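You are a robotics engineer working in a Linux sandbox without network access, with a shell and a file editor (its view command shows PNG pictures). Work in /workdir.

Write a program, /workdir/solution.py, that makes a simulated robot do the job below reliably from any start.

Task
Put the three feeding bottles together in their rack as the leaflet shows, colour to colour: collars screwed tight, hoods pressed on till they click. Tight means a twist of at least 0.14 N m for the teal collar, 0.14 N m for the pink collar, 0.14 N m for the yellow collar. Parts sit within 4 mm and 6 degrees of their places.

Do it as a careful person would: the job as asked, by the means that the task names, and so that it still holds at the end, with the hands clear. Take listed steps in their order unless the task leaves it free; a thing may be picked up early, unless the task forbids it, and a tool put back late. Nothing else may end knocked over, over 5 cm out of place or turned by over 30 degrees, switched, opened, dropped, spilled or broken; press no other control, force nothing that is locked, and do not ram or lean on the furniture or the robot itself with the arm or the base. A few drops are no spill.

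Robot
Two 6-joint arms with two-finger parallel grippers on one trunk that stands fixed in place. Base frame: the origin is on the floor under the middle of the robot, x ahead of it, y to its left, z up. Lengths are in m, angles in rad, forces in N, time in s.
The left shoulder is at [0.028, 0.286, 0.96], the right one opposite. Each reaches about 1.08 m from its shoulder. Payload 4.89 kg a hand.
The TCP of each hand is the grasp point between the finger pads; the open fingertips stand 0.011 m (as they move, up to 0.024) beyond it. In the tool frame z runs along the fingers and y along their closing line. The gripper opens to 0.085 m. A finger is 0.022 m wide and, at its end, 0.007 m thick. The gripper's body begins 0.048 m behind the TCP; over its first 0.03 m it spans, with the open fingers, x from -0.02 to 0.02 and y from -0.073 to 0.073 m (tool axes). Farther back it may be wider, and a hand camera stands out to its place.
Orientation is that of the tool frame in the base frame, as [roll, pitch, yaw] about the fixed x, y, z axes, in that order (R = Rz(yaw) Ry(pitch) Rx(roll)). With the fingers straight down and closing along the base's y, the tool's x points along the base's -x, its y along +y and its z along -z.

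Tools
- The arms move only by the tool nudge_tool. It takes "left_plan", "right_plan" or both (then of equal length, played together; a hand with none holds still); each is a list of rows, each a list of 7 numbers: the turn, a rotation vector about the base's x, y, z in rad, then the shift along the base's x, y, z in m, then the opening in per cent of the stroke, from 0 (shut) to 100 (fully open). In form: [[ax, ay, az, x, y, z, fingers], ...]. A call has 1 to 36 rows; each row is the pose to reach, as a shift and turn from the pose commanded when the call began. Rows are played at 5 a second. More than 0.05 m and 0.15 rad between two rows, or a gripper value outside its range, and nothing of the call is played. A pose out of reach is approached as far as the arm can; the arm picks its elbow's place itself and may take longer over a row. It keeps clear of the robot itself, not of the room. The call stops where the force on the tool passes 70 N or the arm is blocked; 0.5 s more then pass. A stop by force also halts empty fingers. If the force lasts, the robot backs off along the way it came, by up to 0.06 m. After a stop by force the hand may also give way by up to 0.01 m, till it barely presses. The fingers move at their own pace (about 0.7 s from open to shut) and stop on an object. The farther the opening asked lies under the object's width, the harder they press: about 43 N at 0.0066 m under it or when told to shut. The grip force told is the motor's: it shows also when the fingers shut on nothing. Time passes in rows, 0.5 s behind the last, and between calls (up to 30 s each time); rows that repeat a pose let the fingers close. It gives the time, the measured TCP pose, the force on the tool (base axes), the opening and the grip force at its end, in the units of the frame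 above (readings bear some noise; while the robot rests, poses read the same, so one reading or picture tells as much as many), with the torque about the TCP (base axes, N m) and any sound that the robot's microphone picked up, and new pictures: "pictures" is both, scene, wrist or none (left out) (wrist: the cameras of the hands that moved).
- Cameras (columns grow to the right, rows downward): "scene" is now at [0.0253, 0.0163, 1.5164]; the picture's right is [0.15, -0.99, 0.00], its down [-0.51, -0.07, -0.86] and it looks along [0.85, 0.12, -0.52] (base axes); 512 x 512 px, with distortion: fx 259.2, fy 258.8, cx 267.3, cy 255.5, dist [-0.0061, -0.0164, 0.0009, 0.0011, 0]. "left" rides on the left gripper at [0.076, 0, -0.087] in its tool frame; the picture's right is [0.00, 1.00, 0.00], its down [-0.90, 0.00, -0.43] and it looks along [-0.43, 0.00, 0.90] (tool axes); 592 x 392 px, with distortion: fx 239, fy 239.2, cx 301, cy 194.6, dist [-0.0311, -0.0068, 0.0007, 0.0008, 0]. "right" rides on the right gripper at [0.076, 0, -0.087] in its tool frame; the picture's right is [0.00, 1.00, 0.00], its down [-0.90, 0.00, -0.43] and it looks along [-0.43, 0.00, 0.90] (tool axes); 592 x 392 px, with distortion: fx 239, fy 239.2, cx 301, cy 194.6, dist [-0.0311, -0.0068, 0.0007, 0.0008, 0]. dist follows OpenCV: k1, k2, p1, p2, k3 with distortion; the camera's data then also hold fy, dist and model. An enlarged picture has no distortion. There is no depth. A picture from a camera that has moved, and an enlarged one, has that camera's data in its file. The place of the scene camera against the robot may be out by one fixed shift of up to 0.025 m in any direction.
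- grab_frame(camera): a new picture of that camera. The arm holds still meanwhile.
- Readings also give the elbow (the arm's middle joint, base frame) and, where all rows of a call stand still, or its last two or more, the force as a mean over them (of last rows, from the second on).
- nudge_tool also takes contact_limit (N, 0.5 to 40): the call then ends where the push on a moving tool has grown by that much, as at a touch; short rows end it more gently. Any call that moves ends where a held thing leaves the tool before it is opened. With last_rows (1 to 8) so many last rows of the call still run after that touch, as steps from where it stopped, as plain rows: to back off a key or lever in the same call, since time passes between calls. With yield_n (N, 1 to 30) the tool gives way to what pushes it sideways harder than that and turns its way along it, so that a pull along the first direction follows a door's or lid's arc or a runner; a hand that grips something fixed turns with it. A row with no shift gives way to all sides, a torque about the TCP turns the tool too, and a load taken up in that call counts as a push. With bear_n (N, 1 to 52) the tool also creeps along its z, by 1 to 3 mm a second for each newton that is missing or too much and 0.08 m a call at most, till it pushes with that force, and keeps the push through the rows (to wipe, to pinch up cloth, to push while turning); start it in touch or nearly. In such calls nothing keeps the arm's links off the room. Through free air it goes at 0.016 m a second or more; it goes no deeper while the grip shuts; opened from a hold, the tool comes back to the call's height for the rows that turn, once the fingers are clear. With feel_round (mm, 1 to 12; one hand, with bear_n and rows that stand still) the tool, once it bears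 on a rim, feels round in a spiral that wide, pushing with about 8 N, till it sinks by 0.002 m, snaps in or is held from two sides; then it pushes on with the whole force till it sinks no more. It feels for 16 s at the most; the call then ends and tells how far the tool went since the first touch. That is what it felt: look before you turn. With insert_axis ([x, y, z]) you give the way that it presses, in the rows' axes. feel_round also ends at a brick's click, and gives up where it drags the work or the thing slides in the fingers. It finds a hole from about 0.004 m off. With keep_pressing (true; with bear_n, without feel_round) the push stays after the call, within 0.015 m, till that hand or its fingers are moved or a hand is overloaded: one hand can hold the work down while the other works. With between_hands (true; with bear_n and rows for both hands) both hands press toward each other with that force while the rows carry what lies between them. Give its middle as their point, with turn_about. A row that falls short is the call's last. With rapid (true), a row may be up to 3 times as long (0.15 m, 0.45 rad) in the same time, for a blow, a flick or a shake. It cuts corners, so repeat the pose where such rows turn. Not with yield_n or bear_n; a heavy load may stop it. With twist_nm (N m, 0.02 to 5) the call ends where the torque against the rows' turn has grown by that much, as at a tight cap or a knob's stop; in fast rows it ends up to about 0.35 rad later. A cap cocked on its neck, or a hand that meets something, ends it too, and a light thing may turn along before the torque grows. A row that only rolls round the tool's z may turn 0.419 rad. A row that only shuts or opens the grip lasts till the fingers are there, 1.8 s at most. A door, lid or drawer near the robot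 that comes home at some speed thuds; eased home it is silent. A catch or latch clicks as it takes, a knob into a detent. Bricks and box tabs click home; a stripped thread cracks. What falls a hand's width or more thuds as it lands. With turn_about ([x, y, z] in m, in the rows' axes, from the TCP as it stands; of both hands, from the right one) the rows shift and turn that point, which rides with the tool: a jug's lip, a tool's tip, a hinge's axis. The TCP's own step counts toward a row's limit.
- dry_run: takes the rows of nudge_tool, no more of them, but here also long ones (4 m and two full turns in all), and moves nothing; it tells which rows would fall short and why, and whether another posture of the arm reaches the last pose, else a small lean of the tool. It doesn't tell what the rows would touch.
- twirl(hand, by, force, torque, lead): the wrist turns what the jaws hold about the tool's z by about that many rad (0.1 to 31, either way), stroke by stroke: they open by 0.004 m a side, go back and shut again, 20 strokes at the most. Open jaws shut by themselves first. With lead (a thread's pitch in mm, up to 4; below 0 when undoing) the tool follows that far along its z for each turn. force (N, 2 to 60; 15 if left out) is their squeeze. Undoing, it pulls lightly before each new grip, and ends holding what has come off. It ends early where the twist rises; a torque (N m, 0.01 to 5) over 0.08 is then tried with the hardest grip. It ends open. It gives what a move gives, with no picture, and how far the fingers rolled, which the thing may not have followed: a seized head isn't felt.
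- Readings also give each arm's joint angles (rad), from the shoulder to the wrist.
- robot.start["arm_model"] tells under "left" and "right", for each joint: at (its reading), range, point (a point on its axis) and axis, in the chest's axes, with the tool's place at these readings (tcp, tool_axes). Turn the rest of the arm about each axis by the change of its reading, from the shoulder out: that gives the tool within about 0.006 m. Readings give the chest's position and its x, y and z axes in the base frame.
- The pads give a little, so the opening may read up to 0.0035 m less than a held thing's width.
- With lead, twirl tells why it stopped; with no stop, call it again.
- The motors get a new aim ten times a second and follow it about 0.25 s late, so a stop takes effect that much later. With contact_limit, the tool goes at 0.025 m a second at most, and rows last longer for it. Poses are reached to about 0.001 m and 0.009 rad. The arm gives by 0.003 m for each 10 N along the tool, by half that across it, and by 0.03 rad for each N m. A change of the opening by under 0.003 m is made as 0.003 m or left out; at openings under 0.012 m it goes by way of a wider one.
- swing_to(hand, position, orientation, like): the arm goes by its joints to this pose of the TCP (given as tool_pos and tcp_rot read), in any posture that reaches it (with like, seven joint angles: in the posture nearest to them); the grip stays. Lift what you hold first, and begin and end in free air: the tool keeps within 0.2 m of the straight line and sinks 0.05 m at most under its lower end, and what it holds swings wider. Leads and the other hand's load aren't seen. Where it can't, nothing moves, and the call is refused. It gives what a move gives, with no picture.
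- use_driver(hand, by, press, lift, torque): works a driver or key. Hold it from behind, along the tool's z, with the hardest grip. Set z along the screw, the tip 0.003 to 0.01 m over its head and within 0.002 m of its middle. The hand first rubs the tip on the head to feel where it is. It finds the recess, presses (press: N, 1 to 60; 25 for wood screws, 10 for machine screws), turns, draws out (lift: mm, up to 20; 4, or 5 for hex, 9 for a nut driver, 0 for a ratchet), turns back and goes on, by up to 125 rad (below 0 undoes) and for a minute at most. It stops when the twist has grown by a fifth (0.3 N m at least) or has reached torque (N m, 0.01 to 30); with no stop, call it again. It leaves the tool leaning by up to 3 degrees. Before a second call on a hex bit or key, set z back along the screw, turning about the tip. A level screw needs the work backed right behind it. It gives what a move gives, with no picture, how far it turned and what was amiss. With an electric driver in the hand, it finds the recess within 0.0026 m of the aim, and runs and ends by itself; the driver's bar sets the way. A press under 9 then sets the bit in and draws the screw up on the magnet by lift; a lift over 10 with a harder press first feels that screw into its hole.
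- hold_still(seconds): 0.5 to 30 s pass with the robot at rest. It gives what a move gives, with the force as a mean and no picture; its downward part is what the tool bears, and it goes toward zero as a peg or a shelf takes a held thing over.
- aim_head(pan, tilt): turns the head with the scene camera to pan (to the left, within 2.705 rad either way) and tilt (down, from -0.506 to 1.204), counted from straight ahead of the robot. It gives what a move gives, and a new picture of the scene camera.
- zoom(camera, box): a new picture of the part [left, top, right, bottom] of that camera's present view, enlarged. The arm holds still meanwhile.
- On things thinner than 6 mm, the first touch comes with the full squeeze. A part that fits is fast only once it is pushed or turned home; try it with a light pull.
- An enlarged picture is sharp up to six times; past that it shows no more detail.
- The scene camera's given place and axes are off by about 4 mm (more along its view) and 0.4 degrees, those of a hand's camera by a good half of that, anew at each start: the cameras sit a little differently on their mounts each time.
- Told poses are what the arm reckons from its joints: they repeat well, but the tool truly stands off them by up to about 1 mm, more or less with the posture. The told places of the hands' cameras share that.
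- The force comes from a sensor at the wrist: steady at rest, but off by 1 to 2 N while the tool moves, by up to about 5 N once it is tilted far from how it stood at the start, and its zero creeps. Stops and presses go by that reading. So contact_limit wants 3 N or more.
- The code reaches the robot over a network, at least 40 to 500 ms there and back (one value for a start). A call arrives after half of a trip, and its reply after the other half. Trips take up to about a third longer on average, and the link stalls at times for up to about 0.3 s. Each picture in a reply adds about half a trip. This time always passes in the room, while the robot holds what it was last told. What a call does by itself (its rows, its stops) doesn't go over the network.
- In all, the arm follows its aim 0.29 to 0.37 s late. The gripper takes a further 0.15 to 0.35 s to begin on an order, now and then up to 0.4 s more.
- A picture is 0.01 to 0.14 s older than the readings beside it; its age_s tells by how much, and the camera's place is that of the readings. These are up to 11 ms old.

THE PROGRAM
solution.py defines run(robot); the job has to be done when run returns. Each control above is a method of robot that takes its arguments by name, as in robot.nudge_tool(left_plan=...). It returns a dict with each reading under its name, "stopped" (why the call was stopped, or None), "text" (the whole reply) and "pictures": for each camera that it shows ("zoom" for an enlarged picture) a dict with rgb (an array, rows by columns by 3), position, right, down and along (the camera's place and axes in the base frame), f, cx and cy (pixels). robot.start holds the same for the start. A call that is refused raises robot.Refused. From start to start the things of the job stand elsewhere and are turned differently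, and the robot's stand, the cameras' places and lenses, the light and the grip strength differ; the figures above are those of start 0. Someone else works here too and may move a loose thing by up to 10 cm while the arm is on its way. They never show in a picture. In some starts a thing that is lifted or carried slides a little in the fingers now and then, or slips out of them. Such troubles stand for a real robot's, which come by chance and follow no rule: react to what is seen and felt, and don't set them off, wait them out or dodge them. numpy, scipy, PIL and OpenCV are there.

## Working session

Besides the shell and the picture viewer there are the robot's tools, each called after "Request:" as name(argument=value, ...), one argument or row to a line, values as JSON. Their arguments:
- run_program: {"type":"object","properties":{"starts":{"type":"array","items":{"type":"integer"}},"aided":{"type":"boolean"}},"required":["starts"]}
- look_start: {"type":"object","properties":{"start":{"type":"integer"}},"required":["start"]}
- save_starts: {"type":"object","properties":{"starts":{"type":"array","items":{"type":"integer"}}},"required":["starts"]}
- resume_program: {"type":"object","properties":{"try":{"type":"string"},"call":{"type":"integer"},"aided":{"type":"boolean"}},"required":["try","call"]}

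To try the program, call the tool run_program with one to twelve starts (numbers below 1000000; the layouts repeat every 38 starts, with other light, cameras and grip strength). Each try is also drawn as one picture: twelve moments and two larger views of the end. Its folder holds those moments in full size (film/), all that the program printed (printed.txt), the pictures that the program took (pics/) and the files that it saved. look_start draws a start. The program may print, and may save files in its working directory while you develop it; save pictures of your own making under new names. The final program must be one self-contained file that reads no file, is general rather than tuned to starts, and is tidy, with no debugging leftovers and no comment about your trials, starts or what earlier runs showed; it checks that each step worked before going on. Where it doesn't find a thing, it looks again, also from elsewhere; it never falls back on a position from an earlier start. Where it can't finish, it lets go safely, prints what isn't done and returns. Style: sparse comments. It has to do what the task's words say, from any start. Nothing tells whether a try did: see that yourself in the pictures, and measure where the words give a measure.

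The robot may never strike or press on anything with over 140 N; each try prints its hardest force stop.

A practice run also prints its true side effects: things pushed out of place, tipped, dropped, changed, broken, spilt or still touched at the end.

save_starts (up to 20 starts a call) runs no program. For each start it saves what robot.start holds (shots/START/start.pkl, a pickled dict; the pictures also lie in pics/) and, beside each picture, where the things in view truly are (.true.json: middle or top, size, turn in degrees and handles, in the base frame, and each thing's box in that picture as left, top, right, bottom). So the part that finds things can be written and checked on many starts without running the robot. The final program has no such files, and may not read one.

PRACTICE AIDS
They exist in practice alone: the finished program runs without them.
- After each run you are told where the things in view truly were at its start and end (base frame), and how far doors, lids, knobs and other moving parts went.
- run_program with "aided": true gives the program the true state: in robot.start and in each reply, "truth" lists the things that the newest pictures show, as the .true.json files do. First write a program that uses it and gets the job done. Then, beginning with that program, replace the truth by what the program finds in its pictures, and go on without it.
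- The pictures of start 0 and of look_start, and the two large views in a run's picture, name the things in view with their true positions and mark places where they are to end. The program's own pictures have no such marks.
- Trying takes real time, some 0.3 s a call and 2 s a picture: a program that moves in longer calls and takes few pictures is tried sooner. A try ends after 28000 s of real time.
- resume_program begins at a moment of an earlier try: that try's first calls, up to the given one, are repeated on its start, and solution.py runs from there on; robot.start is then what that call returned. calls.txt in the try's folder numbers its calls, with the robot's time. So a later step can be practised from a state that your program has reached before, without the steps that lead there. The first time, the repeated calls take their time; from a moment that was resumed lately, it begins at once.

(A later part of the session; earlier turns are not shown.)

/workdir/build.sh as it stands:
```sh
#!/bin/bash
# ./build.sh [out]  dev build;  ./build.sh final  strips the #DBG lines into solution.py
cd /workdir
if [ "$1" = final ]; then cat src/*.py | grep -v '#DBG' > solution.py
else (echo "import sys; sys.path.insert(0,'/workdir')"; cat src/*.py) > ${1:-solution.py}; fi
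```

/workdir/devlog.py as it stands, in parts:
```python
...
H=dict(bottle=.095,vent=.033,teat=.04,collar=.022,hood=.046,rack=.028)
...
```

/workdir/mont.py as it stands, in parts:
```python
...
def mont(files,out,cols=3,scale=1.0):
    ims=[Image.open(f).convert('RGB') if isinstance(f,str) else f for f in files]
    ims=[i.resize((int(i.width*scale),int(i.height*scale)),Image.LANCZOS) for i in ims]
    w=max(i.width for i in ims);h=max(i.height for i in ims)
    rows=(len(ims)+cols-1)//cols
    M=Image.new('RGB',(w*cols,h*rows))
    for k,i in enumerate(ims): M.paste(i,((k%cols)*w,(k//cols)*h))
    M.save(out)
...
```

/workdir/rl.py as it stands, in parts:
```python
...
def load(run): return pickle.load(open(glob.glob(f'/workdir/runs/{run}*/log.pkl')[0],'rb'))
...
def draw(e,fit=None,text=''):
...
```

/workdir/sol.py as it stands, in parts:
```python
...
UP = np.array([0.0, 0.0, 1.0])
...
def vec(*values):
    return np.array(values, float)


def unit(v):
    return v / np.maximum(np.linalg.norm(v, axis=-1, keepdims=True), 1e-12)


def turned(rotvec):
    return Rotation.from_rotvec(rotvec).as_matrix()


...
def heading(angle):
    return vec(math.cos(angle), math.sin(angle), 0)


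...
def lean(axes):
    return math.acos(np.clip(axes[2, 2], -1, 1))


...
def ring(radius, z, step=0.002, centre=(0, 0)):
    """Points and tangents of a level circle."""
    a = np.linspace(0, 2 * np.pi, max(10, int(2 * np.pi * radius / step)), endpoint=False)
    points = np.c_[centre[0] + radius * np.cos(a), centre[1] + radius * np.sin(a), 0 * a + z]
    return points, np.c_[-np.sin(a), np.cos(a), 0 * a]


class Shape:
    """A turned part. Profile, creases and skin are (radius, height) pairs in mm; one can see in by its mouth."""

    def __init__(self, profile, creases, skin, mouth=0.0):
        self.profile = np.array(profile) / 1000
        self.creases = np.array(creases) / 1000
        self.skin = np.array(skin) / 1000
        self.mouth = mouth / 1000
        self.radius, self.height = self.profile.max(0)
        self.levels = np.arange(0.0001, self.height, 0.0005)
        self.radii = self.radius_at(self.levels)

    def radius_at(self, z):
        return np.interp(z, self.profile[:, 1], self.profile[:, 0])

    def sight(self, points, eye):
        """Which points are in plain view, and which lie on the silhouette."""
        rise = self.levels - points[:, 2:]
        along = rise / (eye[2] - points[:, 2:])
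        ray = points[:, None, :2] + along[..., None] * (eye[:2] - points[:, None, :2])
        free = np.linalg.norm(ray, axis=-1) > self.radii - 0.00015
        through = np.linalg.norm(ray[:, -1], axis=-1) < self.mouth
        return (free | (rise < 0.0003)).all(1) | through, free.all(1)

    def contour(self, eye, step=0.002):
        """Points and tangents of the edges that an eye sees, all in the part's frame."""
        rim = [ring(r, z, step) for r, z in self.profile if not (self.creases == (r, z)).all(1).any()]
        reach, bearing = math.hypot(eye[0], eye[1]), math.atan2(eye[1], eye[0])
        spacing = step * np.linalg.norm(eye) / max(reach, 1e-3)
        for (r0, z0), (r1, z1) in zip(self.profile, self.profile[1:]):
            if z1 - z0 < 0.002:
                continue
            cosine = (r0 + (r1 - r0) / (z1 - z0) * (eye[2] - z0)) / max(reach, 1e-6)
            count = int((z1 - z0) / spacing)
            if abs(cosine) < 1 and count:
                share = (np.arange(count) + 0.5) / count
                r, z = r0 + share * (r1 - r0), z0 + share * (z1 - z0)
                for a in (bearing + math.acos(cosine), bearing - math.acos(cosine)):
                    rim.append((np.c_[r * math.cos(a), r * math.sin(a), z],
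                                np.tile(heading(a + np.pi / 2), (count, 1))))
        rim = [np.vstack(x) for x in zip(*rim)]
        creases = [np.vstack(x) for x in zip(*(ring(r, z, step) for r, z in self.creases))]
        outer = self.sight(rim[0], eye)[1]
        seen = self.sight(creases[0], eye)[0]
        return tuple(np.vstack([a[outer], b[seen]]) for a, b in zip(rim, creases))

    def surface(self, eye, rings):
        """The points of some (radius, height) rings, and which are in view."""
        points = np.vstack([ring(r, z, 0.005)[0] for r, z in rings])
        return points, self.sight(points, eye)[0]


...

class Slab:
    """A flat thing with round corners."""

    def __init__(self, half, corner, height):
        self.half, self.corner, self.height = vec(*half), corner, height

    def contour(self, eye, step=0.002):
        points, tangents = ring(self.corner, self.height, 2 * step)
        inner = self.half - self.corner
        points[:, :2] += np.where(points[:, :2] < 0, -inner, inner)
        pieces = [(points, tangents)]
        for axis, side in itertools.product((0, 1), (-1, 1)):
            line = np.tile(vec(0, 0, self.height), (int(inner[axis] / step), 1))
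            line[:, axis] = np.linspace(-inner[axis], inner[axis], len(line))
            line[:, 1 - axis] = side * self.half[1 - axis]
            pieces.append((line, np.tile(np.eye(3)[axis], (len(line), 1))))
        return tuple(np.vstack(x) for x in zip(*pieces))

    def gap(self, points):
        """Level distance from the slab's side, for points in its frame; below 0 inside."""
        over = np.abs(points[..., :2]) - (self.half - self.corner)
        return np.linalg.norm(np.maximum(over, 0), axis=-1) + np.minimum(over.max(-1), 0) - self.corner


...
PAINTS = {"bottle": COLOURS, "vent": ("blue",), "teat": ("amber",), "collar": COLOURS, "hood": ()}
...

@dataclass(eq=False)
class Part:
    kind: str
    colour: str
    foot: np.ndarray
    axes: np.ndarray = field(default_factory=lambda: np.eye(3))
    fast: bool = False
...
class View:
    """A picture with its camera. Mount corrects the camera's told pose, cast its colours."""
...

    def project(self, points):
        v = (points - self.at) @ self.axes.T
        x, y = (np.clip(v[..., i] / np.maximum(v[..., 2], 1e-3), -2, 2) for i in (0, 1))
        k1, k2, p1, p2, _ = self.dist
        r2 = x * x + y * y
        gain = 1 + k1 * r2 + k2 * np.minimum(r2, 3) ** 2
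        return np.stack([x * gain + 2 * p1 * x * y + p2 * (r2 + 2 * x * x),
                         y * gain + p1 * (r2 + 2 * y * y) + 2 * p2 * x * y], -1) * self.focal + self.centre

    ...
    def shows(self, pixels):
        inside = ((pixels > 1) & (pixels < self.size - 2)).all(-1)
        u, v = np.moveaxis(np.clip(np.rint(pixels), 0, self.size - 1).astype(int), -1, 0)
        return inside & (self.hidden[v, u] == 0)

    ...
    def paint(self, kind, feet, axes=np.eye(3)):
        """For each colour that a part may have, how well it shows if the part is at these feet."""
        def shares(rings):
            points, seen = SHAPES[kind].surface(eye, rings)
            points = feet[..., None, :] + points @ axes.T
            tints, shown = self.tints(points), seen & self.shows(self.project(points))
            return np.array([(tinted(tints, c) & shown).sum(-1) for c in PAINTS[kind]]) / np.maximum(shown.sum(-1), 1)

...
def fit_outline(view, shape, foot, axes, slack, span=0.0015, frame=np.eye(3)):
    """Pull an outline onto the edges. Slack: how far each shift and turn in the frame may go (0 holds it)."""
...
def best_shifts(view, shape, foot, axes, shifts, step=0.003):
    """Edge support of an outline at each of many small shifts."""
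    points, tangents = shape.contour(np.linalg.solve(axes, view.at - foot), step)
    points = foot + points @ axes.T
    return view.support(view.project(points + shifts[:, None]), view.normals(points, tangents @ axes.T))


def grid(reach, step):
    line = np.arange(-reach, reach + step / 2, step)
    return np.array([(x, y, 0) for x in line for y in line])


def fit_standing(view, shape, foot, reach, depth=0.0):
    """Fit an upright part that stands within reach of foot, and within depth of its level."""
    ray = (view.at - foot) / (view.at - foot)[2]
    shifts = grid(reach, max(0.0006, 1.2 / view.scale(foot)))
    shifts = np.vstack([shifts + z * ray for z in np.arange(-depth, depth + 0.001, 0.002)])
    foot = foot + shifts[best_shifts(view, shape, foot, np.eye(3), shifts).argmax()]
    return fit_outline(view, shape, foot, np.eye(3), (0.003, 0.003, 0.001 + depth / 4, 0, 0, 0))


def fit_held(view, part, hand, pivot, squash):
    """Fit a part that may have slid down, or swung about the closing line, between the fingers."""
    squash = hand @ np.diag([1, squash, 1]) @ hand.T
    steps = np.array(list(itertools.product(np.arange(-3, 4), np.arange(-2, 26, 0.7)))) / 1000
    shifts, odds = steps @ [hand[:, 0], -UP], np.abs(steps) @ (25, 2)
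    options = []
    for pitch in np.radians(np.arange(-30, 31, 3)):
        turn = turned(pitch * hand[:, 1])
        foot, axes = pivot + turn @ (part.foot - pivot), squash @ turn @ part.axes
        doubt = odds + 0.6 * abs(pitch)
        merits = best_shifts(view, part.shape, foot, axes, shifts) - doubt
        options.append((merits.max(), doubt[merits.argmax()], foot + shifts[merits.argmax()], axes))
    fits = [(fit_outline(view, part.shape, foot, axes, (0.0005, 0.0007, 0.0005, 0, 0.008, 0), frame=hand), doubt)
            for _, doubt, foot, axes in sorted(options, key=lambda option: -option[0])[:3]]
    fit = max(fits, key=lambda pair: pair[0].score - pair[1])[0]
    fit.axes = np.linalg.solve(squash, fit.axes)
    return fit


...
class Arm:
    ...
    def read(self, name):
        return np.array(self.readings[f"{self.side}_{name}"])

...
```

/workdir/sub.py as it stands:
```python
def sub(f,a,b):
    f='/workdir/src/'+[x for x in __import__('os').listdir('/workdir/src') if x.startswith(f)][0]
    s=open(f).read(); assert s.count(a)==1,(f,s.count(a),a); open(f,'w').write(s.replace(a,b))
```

View /workdir/v/a.png

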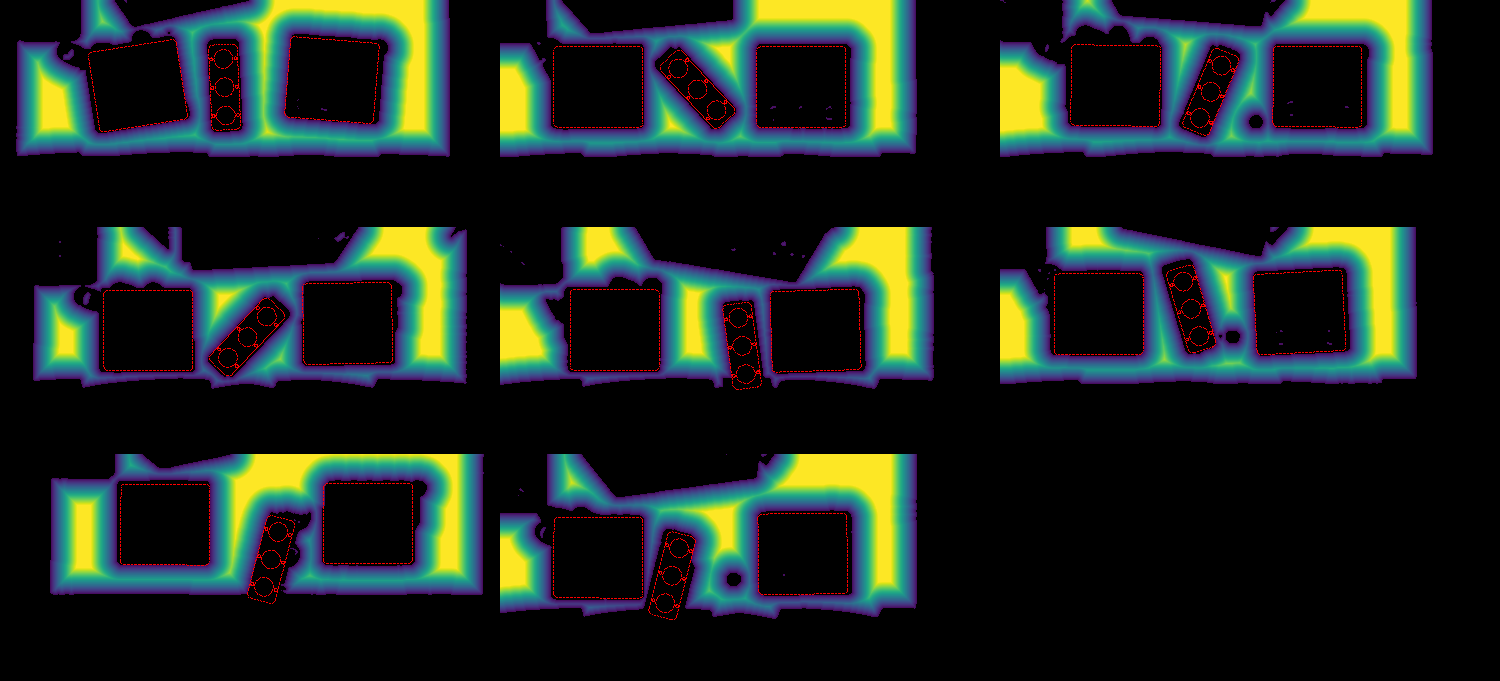

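View /workdir/v/b.png

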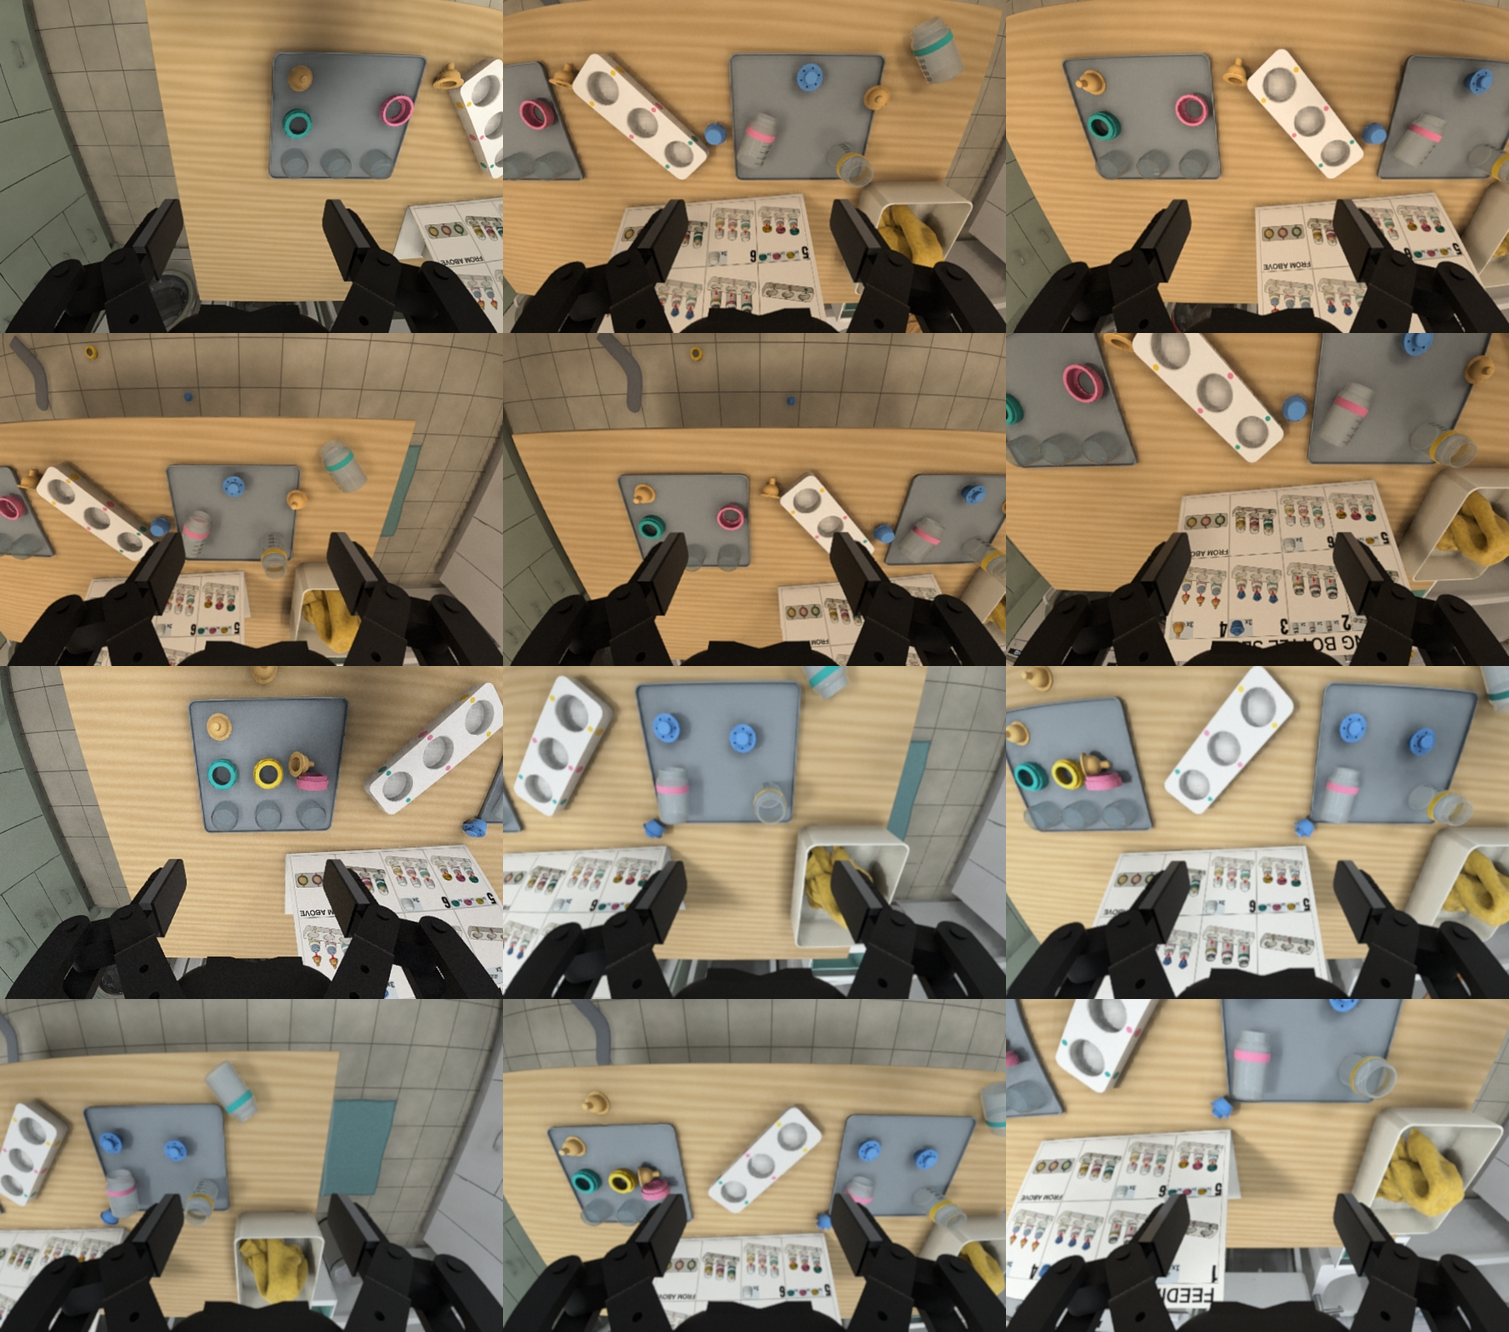

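```bash
cd /workdir && cp -r src src_v024 && cat sub.py && cat ie.py && python3 - <<'E'
import re
from sub import sub
s=open('src/b_shapes.py').read()
a=s.index('class Shape:'); b=s.index('class Slab:')
new='''class Shape:
    """A turned part, in (radius, height) pairs in mm. Mouths are the radii by which one sees in at its foot and top."""

    def __init__(self, profile, creases, below, skin, rests, mouths=(0, 0)):
        self.profile, self.creases, self.below, self.skin, self.mouths = (
            np.array(x, float) / 1000 for x in (profile, creases, below, skin, mouths))
        self.rests = np.radians(rests)
        self.radius, self.height = self.profile.max(0)
        self.levels = np.arange(0.0001, self.height, 0.0005)
        self.radii = self.radius_at(self.levels)

    def radius_at(self, z):
        return np.interp(z, self.profile[:, 1], self.profile[:, 0])

    def rest_height(self, tilt):
        """How high the middle is over a floor that the part touches."""
        return float(((self.profile - (0, self.height / 2)) @ (math.sin(tilt), -math.cos(tilt))).max())

    def sight(self, points, eye):
        """Which points are in plain view, and which lie on the silhouette."""
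        ray = unit(eye - points)
        ends = (vec(0, self.height) - points[:, 2:]) / np.where(np.abs(ray[:, 2:]) < 1e-4, 1e-4, ray[:, 2:])
        span = np.clip(ends, -0.05 - self.height, 0.05 + self.height)
        way = span[:, :1] + np.diff(span) * np.linspace(0.002, 0.998, 120)
        line = points[:, None] + way[..., None] * ray[:, None]
        free = np.hypot(line[..., 0], line[..., 1]) > self.radius_at(line[..., 2]) - 0.00015
        end = int(eye[2] > self.height / 2)
        through = np.linalg.norm(points[:, :2] + ends[:, [end]] * ray[:, :2], axis=1) < self.mouths[end]
        return (free | (way < 0.0004)).all(1) | through, free.all(1)

    def contour(self, eye, step=0.002):
        """Points and tangents of the edges that an eye sees, all in the part's frame."""
        sharp = np.vstack([self.creases, self.below[self.below[:, 1] > eye[2]]])
        rim = [ring(r, z, step) for r, z in self.profile if not (sharp == (r, z)).all(1).any()]
        reach, bearing = math.hypot(eye[0], eye[1]), math.atan2(eye[1], eye[0])
        spacing = step * np.linalg.norm(eye) / max(reach, 1e-3)
        for (r0, z0), (r1, z1) in zip(self.profile, self.profile[1:]):
            if z1 - z0 < 0.002:
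                continue
            cosine = (r0 + (r1 - r0) / (z1 - z0) * (eye[2] - z0)) / max(reach, 1e-6)
            count = int((z1 - z0) / spacing)
            if abs(cosine) < 1 and count:
                share = (np.arange(count) + 0.5) / count
                r, z = r0 + share * (r1 - r0), z0 + share * (z1 - z0)
                for a in (bearing + math.acos(cosine), bearing - math.acos(cosine)):
                    rim.append((np.c_[r * math.cos(a), r * math.sin(a), z],
                                np.tile(heading(a + np.pi / 2), (count, 1))))
        rim = [np.vstack(x) for x in zip(*rim)]
        creases = [np.vstack(x) for x in zip(*(ring(r, z, step) for r, z in sharp))]
        outer = self.sight(rim[0], eye)[1]
        seen = self.sight(creases[0], eye)[0]
        return tuple(np.vstack([a[outer], b[seen]]) for a, b in zip(rim, creases))


SHAPES = {
    "bottle": Shape([(27, 0), (27, 57), (27.4, 57), (27.4, 70), (27, 70), (27, 74), (22, 80), (21.8, 95)],
                    creases=[(27.4, 57), (27.4, 70), (21.8, 95), (19.6, 95)], below=[(27, 0)],
                    skin=[(27.4, 61), (27.4, 66)], rests=(0, 90, 180), mouths=(0, 19)),
    "vent": Shape([(15, 0), (19, 20.5), (21.6, 20.5), (21.6, 22.5), (10.6, 22.5), (10.6, 31.5)],
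                  creases=[(21.6, 22.5), (10.6, 31.5)], below=[(15, 0), (21.6, 20.5)],
                  skin=[(19, 22.5), (6, 31.5)], rests=(0, 72, 141, 180)),
    "teat": Shape([(21.7, 0), (21.7, 1.8), (16.2, 1.8), (16.1, 12.4), (14.9, 17.2), (11.5, 21.5), (6, 25.5),
                   (5.4, 37.3)], creases=[(21.7, 1.8), (5.4, 37.3)], below=[(21.7, 0), (13, 0)],
                  skin=[(19, 1.8), (12, 21.5), (2, 37.3)], rests=(0, 116)),
    "collar": Shape([(27.3, 0), (27.3, 15.3), (26.5, 16.5), (24.8, 16.5), (24.4, 21.5)],
                    creases=[(17.1, 21.5), (24.4, 21.5)], below=[(27.3, 0), (23.5, 0)],
                    skin=[(20.5, 21.5)], rests=(0, 90, 180), mouths=(23, 0)),
    "hood": Shape([(27.2, 0), (26.5, 27.2), (22.9, 41.8)], creases=[(27.2, 0), (22.9, 41.8)], below=[(25.5, 0)],
                  skin=[(12, 42)], rests=(0, 91, 180), mouths=(np.inf, np.inf)),
}


'''
s=s[:a]+new+s[b:]
s=s.replace('''along)




@dataclass''','''along)


@dataclass''')
open('src/b_shapes.py','w').write(s)
sub('c_','''        def shares(rings):
            points, seen = SHAPES[kind].surface(eye, rings)
            points = feet[..., None, :] + points @ axes.T
''','''        def shares(rings):
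            points = np.vstack([ring(r, z, 0.005)[0] for r, z in rings])
            seen = SHAPES[kind].sight(points, eye)[0] if kind == "bottle" else True
            points = feet[..., None, :] + points @ axes.T
''')
sub('c_','''    def project(self, points):''','''    def coarse(self, point, scale):
        """This picture shrunk to at most so many pixels to the metre at a point."""
        gain = min(1.0, scale / self.scale(point))
        (f, fy), (cx, cy) = self.focal * gain, (self.centre + 0.5) * gain - 0.5
        rgb, hidden = (cv2.resize(x, None, fx=gain, fy=gain, interpolation=cv2.INTER_AREA)
                       for x in (self.rgb, self.hidden))
        view = View(dict(rgb=rgb, f=f, fy=fy, cx=cx, cy=cy, dist=self.dist), (self.at, self.axes), np.zeros(6),
                    self.cast)
        view.hidden = hidden
        return view

    def project(self, points):''')
sub('c_','''def fit_held(''','''def fit_leaning(view, shape, foot, axes):
    """Fit a part whose pose is roughly known."""
    for scale, span in ((1200, 0.004), (2500, 0.002), (np.inf, 0.0012)):
        fit = fit_outline(view.coarse(foot, scale), shape, foot, axes, (0.003, 0.003, 0.001, 0.04, 0.04, 0.1), span)
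        foot, axes = fit.foot, fit.axes
    return fit


def fit_lying(view, kind, spot, reach, tilts):
    """Fit a part that lies at one of these tilts and any heading, with its middle within reach of a spot."""
    shape, rough, shifts, options = SHAPES[kind], view.coarse(spot, 550), grid(reach, 0.0022), []
    for tilt in tilts:
        count = 1 + int(math.sin(tilt) * max(shape.height / 2, shape.radius) * math.tau / 0.004)
        for bearing in np.arange(count) * math.tau / count:
            axes = turned(bearing * UP) @ turned(vec(0, tilt, 0))
            foot = spot + shape.rest_height(tilt) * UP - axes[:, 2] * shape.height / 2
            merits = best_shifts(rough, shape, foot, axes, shifts, 0.004)
            if PAINTS[kind]:
                merits *= 0.5 + np.max(list(rough.paint(kind, foot + shifts, axes).values()), 0)
            options.append((merits.max(), foot + shifts[merits.argmax()], axes))
    fits = []
    while options and len(fits) < 5:
        _, foot, axes = max(options, key=lambda option: option[0])
        fits.append(fit_leaning(view, shape, foot, axes))
        options = [option for option in options if option[2][:, 2] @ axes[:, 2] < 0.95]
    return max(fits, key=lambda fit: fit.score)


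def fit_held(''')
E
./build.sh sol.py; cat > fe.py <<'E'
from rl import *
import time
tag=sys.argv[1]; ims=[]; rng=np.random.default_rng(0)
for r in sys.argv[2:]:
    for e in load(r):
        if e['tag']!=tag: continue
        t=e['thing']; v=view(e); k=e['kind']; S=SHAPES[k]; c=np.array(t['centre'])
        if c[2]<.7: continue
        fl=.744 if c[2]-S.rest_height(np.radians(t['tilt']))>.742 else .74
        t0=time.time(); f=fit_lying(v,k,vec(*(c[:2]+rng.uniform(-.012,.012,2)),fl),.02,np.r_[S.rests,.35])
        up=fit_standing(v,S,vec(*c[:2],fl),.012)
        mid=f.foot+f.axes[:,2]*devlog.H[k]/2
        print(r,k,'tilt',t['tilt'],'got %.0f'%np.degrees(lean(f.axes)),'head %.0f yaw %.0f'%(np.degrees(math.atan2(f.axes[1,2],f.axes[0,2])),t['yaw']),'s%.2f up%.2f'%(f.score,up.score),np.round((mid-c)*1e3,1),{c[0]:round(float(x),2) for c,x in v.paint(k,f.foot,f.axes).items()},'%.1fs'%(time.time()-t0))
        ims.append(draw(e,(f.foot,f.axes,f.score)))
mont(ims[:16],'v/a.png',4,.65)
E
python3 fe.py far 025_start8 025_start11; python3 fe.py close 025_start8 025_start11
```

```text
def sub(f,a,b):
    f='/workdir/src/'+[x for x in __import__('os').listdir('/workdir/src') if x.startswith(f)][0]
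    s=open(f).read(); assert s.count(a)==1,(f,s.count(a),a); open(f,'w').write(s.replace(a,b))
"""refit logged inspections of one kind"""
import sys
from rl import *
k=sys.argv[1]
for run in sys.argv[2:]:
    T,F=[],[]
    for e in load(run):
        if e['tag']=='inspect' and e['kind']==k and e['mount'].any() and e['call']<260 and len(T)+len(F)<40:
            if run=='019_start3' and e['side']=='left': e['mount']=np.array([-0.6,1.6,-3.8,2.5,2.8,1.7])/1e3
            v=view(e); f=fit_standing(v,shape(e),e['guess'],.012); sh=v.paint(k,f.foot); t=true(e)
            ok=t and apart(t['centre'],f.foot)<.01
            (T if ok else F).append(f"{f.score:.2f}/{max(sh.values(),default=0):.2f}"+(f"/{apart(t['centre'],f.foot)*1e3:.0f}" if ok else ''))
    print(run,'TRUE',*T,'\n   FALSE',*F)
025_start8 bottle tilt 90 got 89 head -140 yaw -50 s0.50 up0.16 [-2.4  0.4 -0.2] {'t': 0.76, 'p': 0.0, 'y': 0.0} 2.0s
025_start8 teat tilt 20 got 19 head -108 yaw 14 s0.87 up0.62 [-2.7  0.8 -0.2] {'a': 1.0} 0.6s
025_start8 bottle tilt 90 got 90 head 159 yaw 69 s0.55 up0.22 [-0.4  0.1 -0.2] {'t': 0.0, 'p': 0.89, 'y': 0.0} 2.0s
025_start8 teat tilt 116 got 19 head 176 yaw -118 s0.35 up0.30 [-10.5  -5.2  14.6] {'a': 1.0} 0.7s
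025_start8 vent tilt 180 got 178 head 65 yaw -66 s0.77 up0.49 [ 0.3 -0.4 -0.6] {'b': 0.94} 0.7s
025_start8 collar tilt 180 got 179 head -96 yaw -147 s0.80 up0.40 [ 0.4 -1.9 -0.6] {'t': 0.0, 'p': 1.0, 'y': 0.0} 0.8s
025_start8 bottle tilt 90 got 90 head 159 yaw 69 s0.51 up0.19 [-0.9  1.1 -0.3] {'t': 0.0, 'p': 0.88, 'y': 0.0} 2.0s
025_start8 teat tilt 116 got 115 head 169 yaw -118 s0.63 up0.33 [-1.1 -0.3  0.7] {'a': 1.0} 0.6s
025_start8 vent tilt 180 got 177 head -154 yaw -66 s0.81 up0.37 [-0.3  1.4 -0.8] {'b': 1.0} 0.7s
025_start8 collar tilt 180 got 178 head -21 yaw -147 s0.70 up0.45 [-0.4 -0.6  0.1] {'t': 0.0, 'p': 1.0, 'y': 0.0} 0.7s
025_start11 bottle tilt 90 got 90 head 173 yaw -97 s0.56 up0.16 [ 0.7 -0.4  0.3] {'t': 0.0, 'p': 0.94, 'y': 0.0} 1.9s
025_start11 vent tilt 71 got 70 head -45 yaw 40 s0.66 up0.32 [ 0.9 -0.7  0.2] {'b': 0.88} 0.7s
025_start11 bottle tilt 90 got 92 head 38 yaw 125 s0.44 up0.19 [-4.1  1.3  0.2] {'t': 0.77, 'p': 0.0, 'y': 0.0} 1.9s
025_start11 teat tilt 116 got 115 head 87 yaw 17 s0.58 up0.24 [ 1.6 -1.   0.4] {'a': 0.79} 0.6s
025_start11 bottle tilt 90 got 91 head 173 yaw -97 s0.54 up0.20 [-0.8  0.4 -0.6] {'t': 0.0, 'p': 0.94, 'y': 0.0} 1.9s
025_start11 vent tilt 71 got 141 head 100 yaw 40 s0.32 up0.27 [-1.7 -3.4 -0.7] {'b': 0.73} 0.7s
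025_start11 collar tilt 90 got 89 head 180 yaw -90 s0.61 up0.22 [ 1.  -1.7  0.5] {'t': 0.0, 'p': 0.68, 'y': 0.0} 0.8s
025_start8 bottle tilt 90 got 90 head -140 yaw -50 s0.52 up0.15 [-0.8 -0.3  0.3] {'t': 0.76, 'p': 0.0, 'y': 0.0} 1.9s
025_start8 teat tilt 20 got 19 head -90 yaw 14 s0.91 up0.62 [ 0.4 -0.9 -0.2] {'a': 1.0} 0.7s
025_start8 bottle tilt 90 got 90 head 159 yaw 69 s0.49 up0.22 [-0.1  0.1 -1.7] {'t': 0.0, 'p': 1.0, 'y': 0.0} 1.9s
025_start8 teat tilt 116 got 117 head 169 yaw -118 s0.67 up0.39 [-0.6 -0.2  0.2] {'a': 1.0} 0.6s
025_start8 vent tilt 180 got 178 head -88 yaw -66 s0.87 up0.59 [0.4 0.4 0.6] {'b': 1.0} 0.6s
025_start8 collar tilt 180 got 178 head -25 yaw -147 s0.68 up0.63 [ 0.6 -0.  -0.5] {'t': 0.0, 'p': 1.0, 'y': 0.0} 0.8s
025_start11 bottle tilt 90 got 90 head 35 yaw 125 s0.70 up0.19 [-0.7 -0.7  0.3] {'t': 0.81, 'p': 0.0, 'y': 0.0} 1.9s
025_start11 teat tilt 116 got 117 head 86 yaw 17 s0.64 up0.26 [0.1 0.6 0.6] {'a': 0.88} 0.6s
025_start11 bottle tilt 90 got 90 head 173 yaw -97 s0.58 up0.20 [ 0.4  0.2 -0. ] {'t': 0.0, 'p': 0.94, 'y': 0.0} 1.9s
025_start11 vent tilt 71 got 142 head 129 yaw 40 s0.32 up0.31 [-3.1 -5.1 -0.6] {'b': 0.73} 0.6s
025_start11 collar tilt 90 got 91 head 180 yaw -90 s0.61 up0.29 [-0.9 -0.3  0.8] {'t': 0.0, 'p': 0.64, 'y': 0.0} 0.8s
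```

View /workdir/v/a.png

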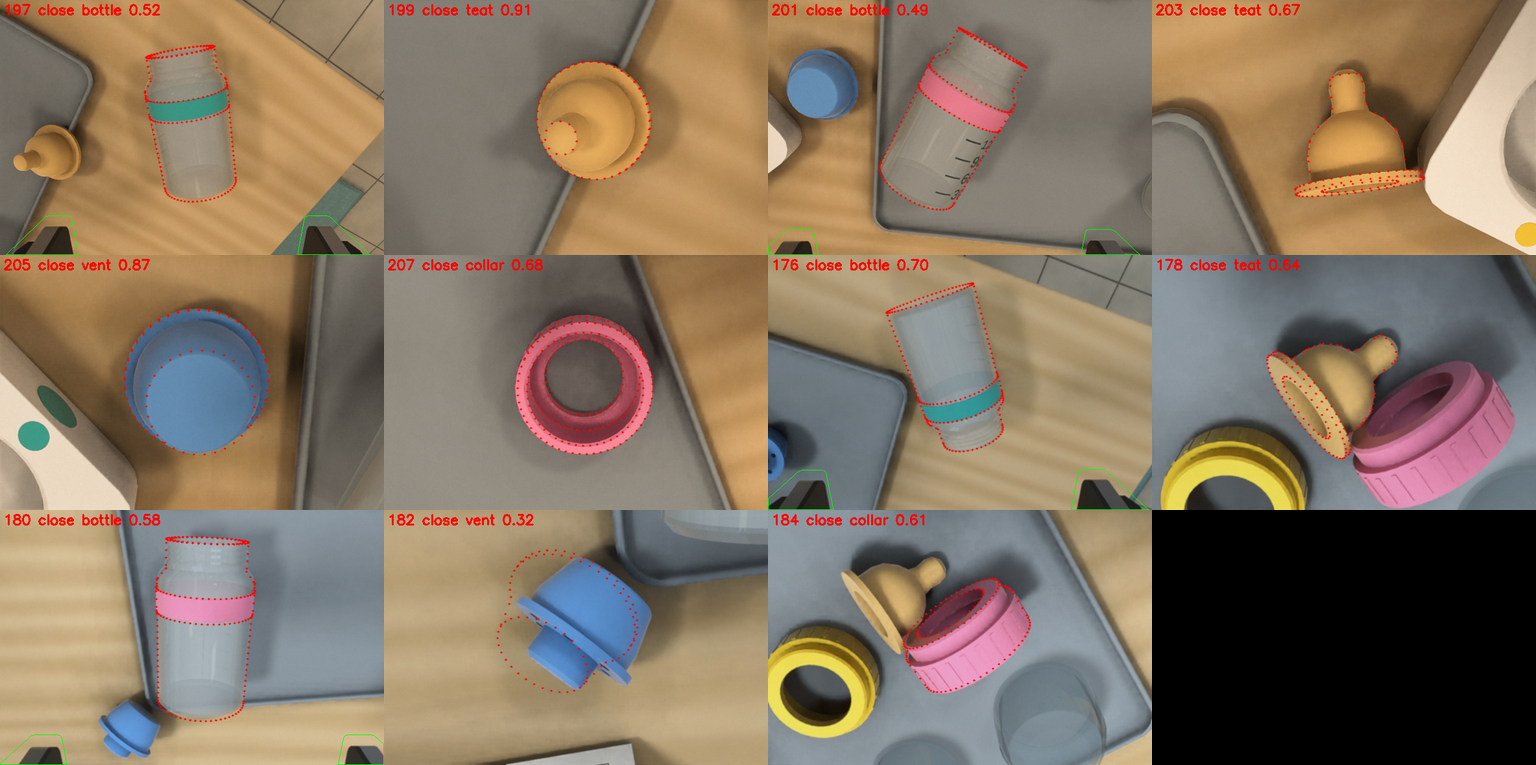

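```bash
cd /workdir && python3 - <<'E'
from sub import sub
s=open('src/c_view.py').read()
a=s.index('def fit_lying('); b=s.index('def fit_held(')
s=s[:a]+'''def fit_lying(view, kind, spot, reach, tilts):
    """Fit a part that lies at one of these tilts and any heading, with its middle within reach of a spot."""
    shape, fits = SHAPES[kind], []
    size = max(shape.height, 2 * shape.radius)
    step = min(0.0022, size / 30)
    rough, shifts = view.coarse(spot, 1.2 / step), grid(reach, step)
    for tilt in tilts:
        count, options = 1 + int(math.sin(tilt) * size * np.pi / (2 * step)), []
        for bearing in np.arange(count) * math.tau / count:
            axes = turned(bearing * UP) @ turned(vec(0, tilt, 0))
            foot = spot + shape.rest_height(tilt) * UP - axes[:, 2] * shape.height / 2
            merits = best_shifts(rough, shape, foot, axes, shifts, 0.004)
            merits *= painted(rough, kind, foot + shifts, axes)
            options.append((merits.max(), foot + shifts[merits.argmax()], axes))
        for _ in range(3):
            if options:
                _, foot, axes = max(options, key=lambda option: option[0])
                fits.append(fit_leaning(view, shape, foot, axes))
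                options = [option for option in options if option[2][:, 2] @ axes[:, 2] < 0.95]
    return max(fits, key=lambda fit: fit.score * painted(view, kind, fit.foot, fit.axes))


'''+s[b:]
s=s.replace('''def fit_standing(''','''def painted(view, kind, feet, axes=np.eye(3)):
    """A factor that favours the places where a part's colour shows."""
    shares = list(view.paint(kind, feet, axes).values())
    return np.clip(0.4 + np.max(shares, 0), 0.4, 1) if shares else 1.0


def fit_standing(''')
open('src/c_view.py','w').write(s)
sub('d_','''        if PAINTS[kind]:
            support *= np.clip(0.4 + np.max(list(view.paint(kind, tile).values()), 0), 0.4, 1)
        merit[i:i + 16, j:j + 16] = support * shown
''','''        merit[i:i + 16, j:j + 16] = support * shown * painted(view, kind, tile)
''')
E
./build.sh sol.py; python3 fe.py far 025_start8 025_start11 | cut -c1-80; python3 fe.py close 025_start8 025_start11 | cut -c1-130
```

```text
025_start8 bottle tilt 90 got 89 head -140 yaw -50 s0.50 up0.16 [-2.4  0.4 -0.1]
025_start8 teat tilt 20 got 19 head -79 yaw 14 s0.87 up0.62 [ 0.4  0.3 -0.3] {'a
025_start8 bottle tilt 90 got 90 head 159 yaw 69 s0.55 up0.22 [-0.4  0.1 -0.2] {
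025_start8 teat tilt 116 got 116 head 152 yaw -118 s0.38 up0.30 [8.3 3.2 0.5] {'
025_start8 vent tilt 180 got 178 head 65 yaw -66 s0.77 up0.49 [ 0.3 -0.4 -0.6] {
025_start8 collar tilt 180 got 179 head -96 yaw -147 s0.79 up0.40 [ 0.4 -1.9 -0.
025_start8 bottle tilt 90 got 90 head 159 yaw 69 s0.51 up0.19 [-0.9  1.1 -0.3] {
025_start8 teat tilt 116 got 117 head 169 yaw -118 s0.62 up0.33 [-1.3 -0.4  0.1]
025_start8 vent tilt 180 got 177 head -150 yaw -66 s0.83 up0.37 [-0.3  1.5 -0.9]
025_start8 collar tilt 180 got 178 head -20 yaw -147 s0.71 up0.45 [-0.4 -0.5  0.
025_start11 bottle tilt 90 got 92 head -6 yaw -97 s0.44 up0.16 [-32.1   3.    0.
025_start11 vent tilt 71 got 70 head -45 yaw 40 s0.67 up0.32 [ 1.  -0.7  0.1] {'
025_start11 bottle tilt 90 got 91 head 35 yaw 125 s0.51 up0.19 [-3.  -1.5 -0.1] 
025_start11 teat tilt 116 got 117 head 86 yaw 17 s0.57 up0.24 [ 1.8 -1.2 -0.1] {
025_start11 bottle tilt 90 got 90 head 174 yaw -97 s0.49 up0.20 [-0.2  2.5 -0.2]
025_start11 vent tilt 71 got 71 head -46 yaw 40 s0.66 up0.27 [-0.1 -0.3 -0.1] {'
025_start11 collar tilt 90 got 90 head -175 yaw -90 s0.42 up0.22 [1.  3.5 0.3] {
025_start8 bottle tilt 90 got 90 head -140 yaw -50 s0.52 up0.15 [-0.8 -0.2  0.2] {'t': 0.76, 'p': 0.0, 'y': 0.0} 2.2s
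025_start8 teat tilt 20 got 19 head -90 yaw 14 s0.90 up0.62 [ 0.4 -0.9 -0.2] {'a': 1.0} 1.1s
025_start8 bottle tilt 90 got 90 head 159 yaw 69 s0.49 up0.22 [-0.1  0.1 -1.7] {'t': 0.0, 'p': 1.0, 'y': 0.0} 2.0s
025_start8 teat tilt 116 got 117 head 169 yaw -118 s0.66 up0.39 [-0.6 -0.2  0.2] {'a': 1.0} 1.1s
025_start8 vent tilt 180 got 178 head -89 yaw -66 s0.88 up0.59 [0.4 0.4 0.6] {'b': 1.0} 1.4s
025_start8 collar tilt 180 got 178 head -26 yaw -147 s0.68 up0.63 [ 0.7 -0.  -0.6] {'t': 0.0, 'p': 1.0, 'y': 0.0} 1.1s
025_start11 bottle tilt 90 got 90 head 35 yaw 125 s0.69 up0.19 [-0.7 -0.7  0.3] {'t': 0.81, 'p': 0.0, 'y': 0.0} 2.0s
025_start11 teat tilt 116 got 117 head 86 yaw 17 s0.64 up0.26 [0.1 0.6 0.6] {'a': 0.88} 1.1s
025_start11 bottle tilt 90 got 90 head 173 yaw -97 s0.58 up0.20 [ 0.4  0.2 -0. ] {'t': 0.0, 'p': 0.94, 'y': 0.0} 2.0s
025_start11 vent tilt 71 got 71 head -46 yaw 40 s0.56 up0.31 [ 0.3 -0.2  0.1] {'b': 0.55} 1.4s
025_start11 collar tilt 90 got 91 head 180 yaw -90 s0.61 up0.29 [-1.  -0.3  0.9] {'t': 0.0, 'p': 0.64, 'y': 0.0} 1.1s
```

```bash
cd /workdir && python3 - <<'E'
from sub import sub
sub('b_','''    def __init__(self, profile, creases, below, skin, rests, mouths=(0, 0)):''','''    def __init__(self, profile, creases, below, skin, rests, mouths=(0, 0), clear=False):''')
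sub('b_','''        self.rests = np.radians(rests)
''','''        self.rests, self.clear = np.radians(rests), clear
''')
sub('b_','''        return (free | (way''','''        through &= self.clear | (np.hypot(points[:, 0], points[:, 1]) < self.mouths[end])
        return (free | (way''')
sub('b_','mouths=(0, 19))','mouths=(0, 19), clear=True)')
sub('b_','mouths=(np.inf, np.inf))','mouths=(np.inf, np.inf), clear=True)')
sub('c_','''if kind == "bottle" else True''','''if SHAPES[kind].clear else True''')
sub('c_','''def fit_leaning(view, shape, foot, axes):
    """Fit a part whose pose is roughly known."""
    for scale, span in ((1200, 0.004), (2500, 0.002), (np.inf, 0.0012)):
        fit = fit_outline(view.coarse(foot, scale), shape, foot, axes, (0.003, 0.003, 0.001, 0.04, 0.04, 0.1), span)
        foot, axes = fit.foot, fit.axes
    return fit
''','''def fit_leaning(view, shape, foot, axes, reach):
    """Fit a part that is not upright and whose pose is roughly known."""
    rough, shifts, options = view.coarse(foot, 1500), grid(reach, 0.0008), []
    for angle in np.arange(-0.12, 0.13, 0.03):
        new = turned(angle * UP) @ axes
        start = foot + (axes - new)[:, 2] * shape.height / 2
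        merits = best_shifts(rough, shape, start, new, shifts, 0.002)
        options.append((merits.max(), start + shifts[merits.argmax()], new))
    _, foot, axes = max(options, key=lambda option: option[0])
    slack = (0.002, 0.002, 0.001, 0.04, 0.04, 0.04)
    fit = fit_outline(rough, shape, foot, axes, slack, 0.002)
    return fit_outline(view, shape, fit.foot, fit.axes, slack, 0.0012)
''')
sub('c_','fits.append(fit_leaning(view, shape, foot, axes))','fits.append(fit_leaning(view, shape, foot, axes, 0.004))')
E
./build.sh sol.py; python3 fe.py far 025_start8 025_start11 | cut -c1-80; python3 fe.py close 025_start8 025_start11 | cut -c1-130
```

```text
025_start8 bottle tilt 90 got 89 head -140 yaw -50 s0.50 up0.16 [-2.3  0.3  0.1]
025_start8 teat tilt 20 got 20 head -72 yaw 14 s0.83 up0.62 [ 1.2  0.2 -0. ] {'a
025_start8 bottle tilt 90 got 90 head 159 yaw 69 s0.54 up0.22 [-0.4  0.1 -0.1] {
025_start8 teat tilt 116 got 116 head 131 yaw -118 s0.35 up0.30 [-8.2  2.8  0.5]
025_start8 vent tilt 180 got 179 head -46 yaw -66 s0.71 up0.49 [ 0.4 -0.2 -0.6] 
025_start8 collar tilt 180 got 179 head -91 yaw -147 s0.82 up0.40 [ 0.3 -1.3 -0.
025_start8 bottle tilt 90 got 90 head 159 yaw 69 s0.51 up0.19 [-1.   0.9 -0.1] {
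025_start8 teat tilt 116 got 115 head 169 yaw -118 s0.63 up0.33 [-1.1 -0.3  0.7]
025_start8 vent tilt 180 got 177 head -124 yaw -66 s0.78 up0.37 [-0.3  1.4 -0.7]
025_start8 collar tilt 180 got 179 head 39 yaw -147 s0.69 up0.45 [-0.7 -0.3  0. 
025_start11 bottle tilt 90 got 90 head 173 yaw -97 s0.56 up0.16 [ 0.7 -0.3  0.4]
025_start11 vent tilt 71 got 70 head -45 yaw 40 s0.66 up0.32 [ 0.9 -0.6  0.3] {'
025_start11 bottle tilt 90 got 91 head 36 yaw 125 s0.48 up0.19 [-1.9 -1.8  0.4] 
025_start11 teat tilt 116 got 117 head 86 yaw 17 s0.55 up0.24 [ 1.6 -1.   0. ] {
025_start11 bottle tilt 90 got 90 head 174 yaw -97 s0.50 up0.20 [-0.2  2.3 -0.2]
025_start11 vent tilt 71 got 71 head -46 yaw 40 s0.66 up0.27 [-0.2 -0.4  0.1] {'
025_start11 collar tilt 90 got 89 head 180 yaw -90 s0.61 up0.22 [ 1.  -1.6  0.5]
025_start8 bottle tilt 90 got 90 head -140 yaw -50 s0.52 up0.15 [-0.8 -0.3  0.3] {'t': 0.76, 'p': 0.0, 'y': 0.0} 2.3s
025_start8 teat tilt 20 got 19 head -90 yaw 14 s0.91 up0.62 [ 0.4 -0.9 -0.1] {'a': 1.0} 1.2s
025_start8 bottle tilt 90 got 90 head 159 yaw 69 s0.50 up0.22 [-0.1  0.1 -1.5] {'t': 0.0, 'p': 1.0, 'y': 0.0} 2.2s
025_start8 teat tilt 116 got 117 head 169 yaw -118 s0.66 up0.39 [-0.6 -0.2  0.2] {'a': 1.0} 1.2s
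025_start8 vent tilt 180 got 177 head -101 yaw -66 s0.87 up0.59 [0.5 0.4 0.2] {'b': 1.0} 1.4s
025_start8 collar tilt 180 got 177 head -32 yaw -147 s0.75 up0.63 [ 0.7 -0.1  0.4] {'t': 0.0, 'p': 1.0, 'y': 0.0} 1.1s
025_start11 bottle tilt 90 got 90 head 35 yaw 125 s0.69 up0.19 [-0.7 -0.7  0.3] {'t': 0.81, 'p': 0.0, 'y': 0.0} 2.0s
025_start11 teat tilt 116 got 116 head 86 yaw 17 s0.65 up0.26 [0.3 0.3 0.9] {'a': 0.92} 1.1s
025_start11 bottle tilt 90 got 90 head 173 yaw -97 s0.58 up0.20 [0.4 0.2 0. ] {'t': 0.0, 'p': 0.94, 'y': 0.0} 2.1s
025_start11 vent tilt 71 got 71 head -46 yaw 40 s0.54 up0.31 [ 0.3 -0.1  0.2] {'b': 0.55} 1.4s
025_start11 collar tilt 90 got 91 head 180 yaw -90 s0.61 up0.29 [-0.9 -0.4  0.6] {'t': 0.0, 'p': 0.64, 'y': 0.0} 1.1s
```

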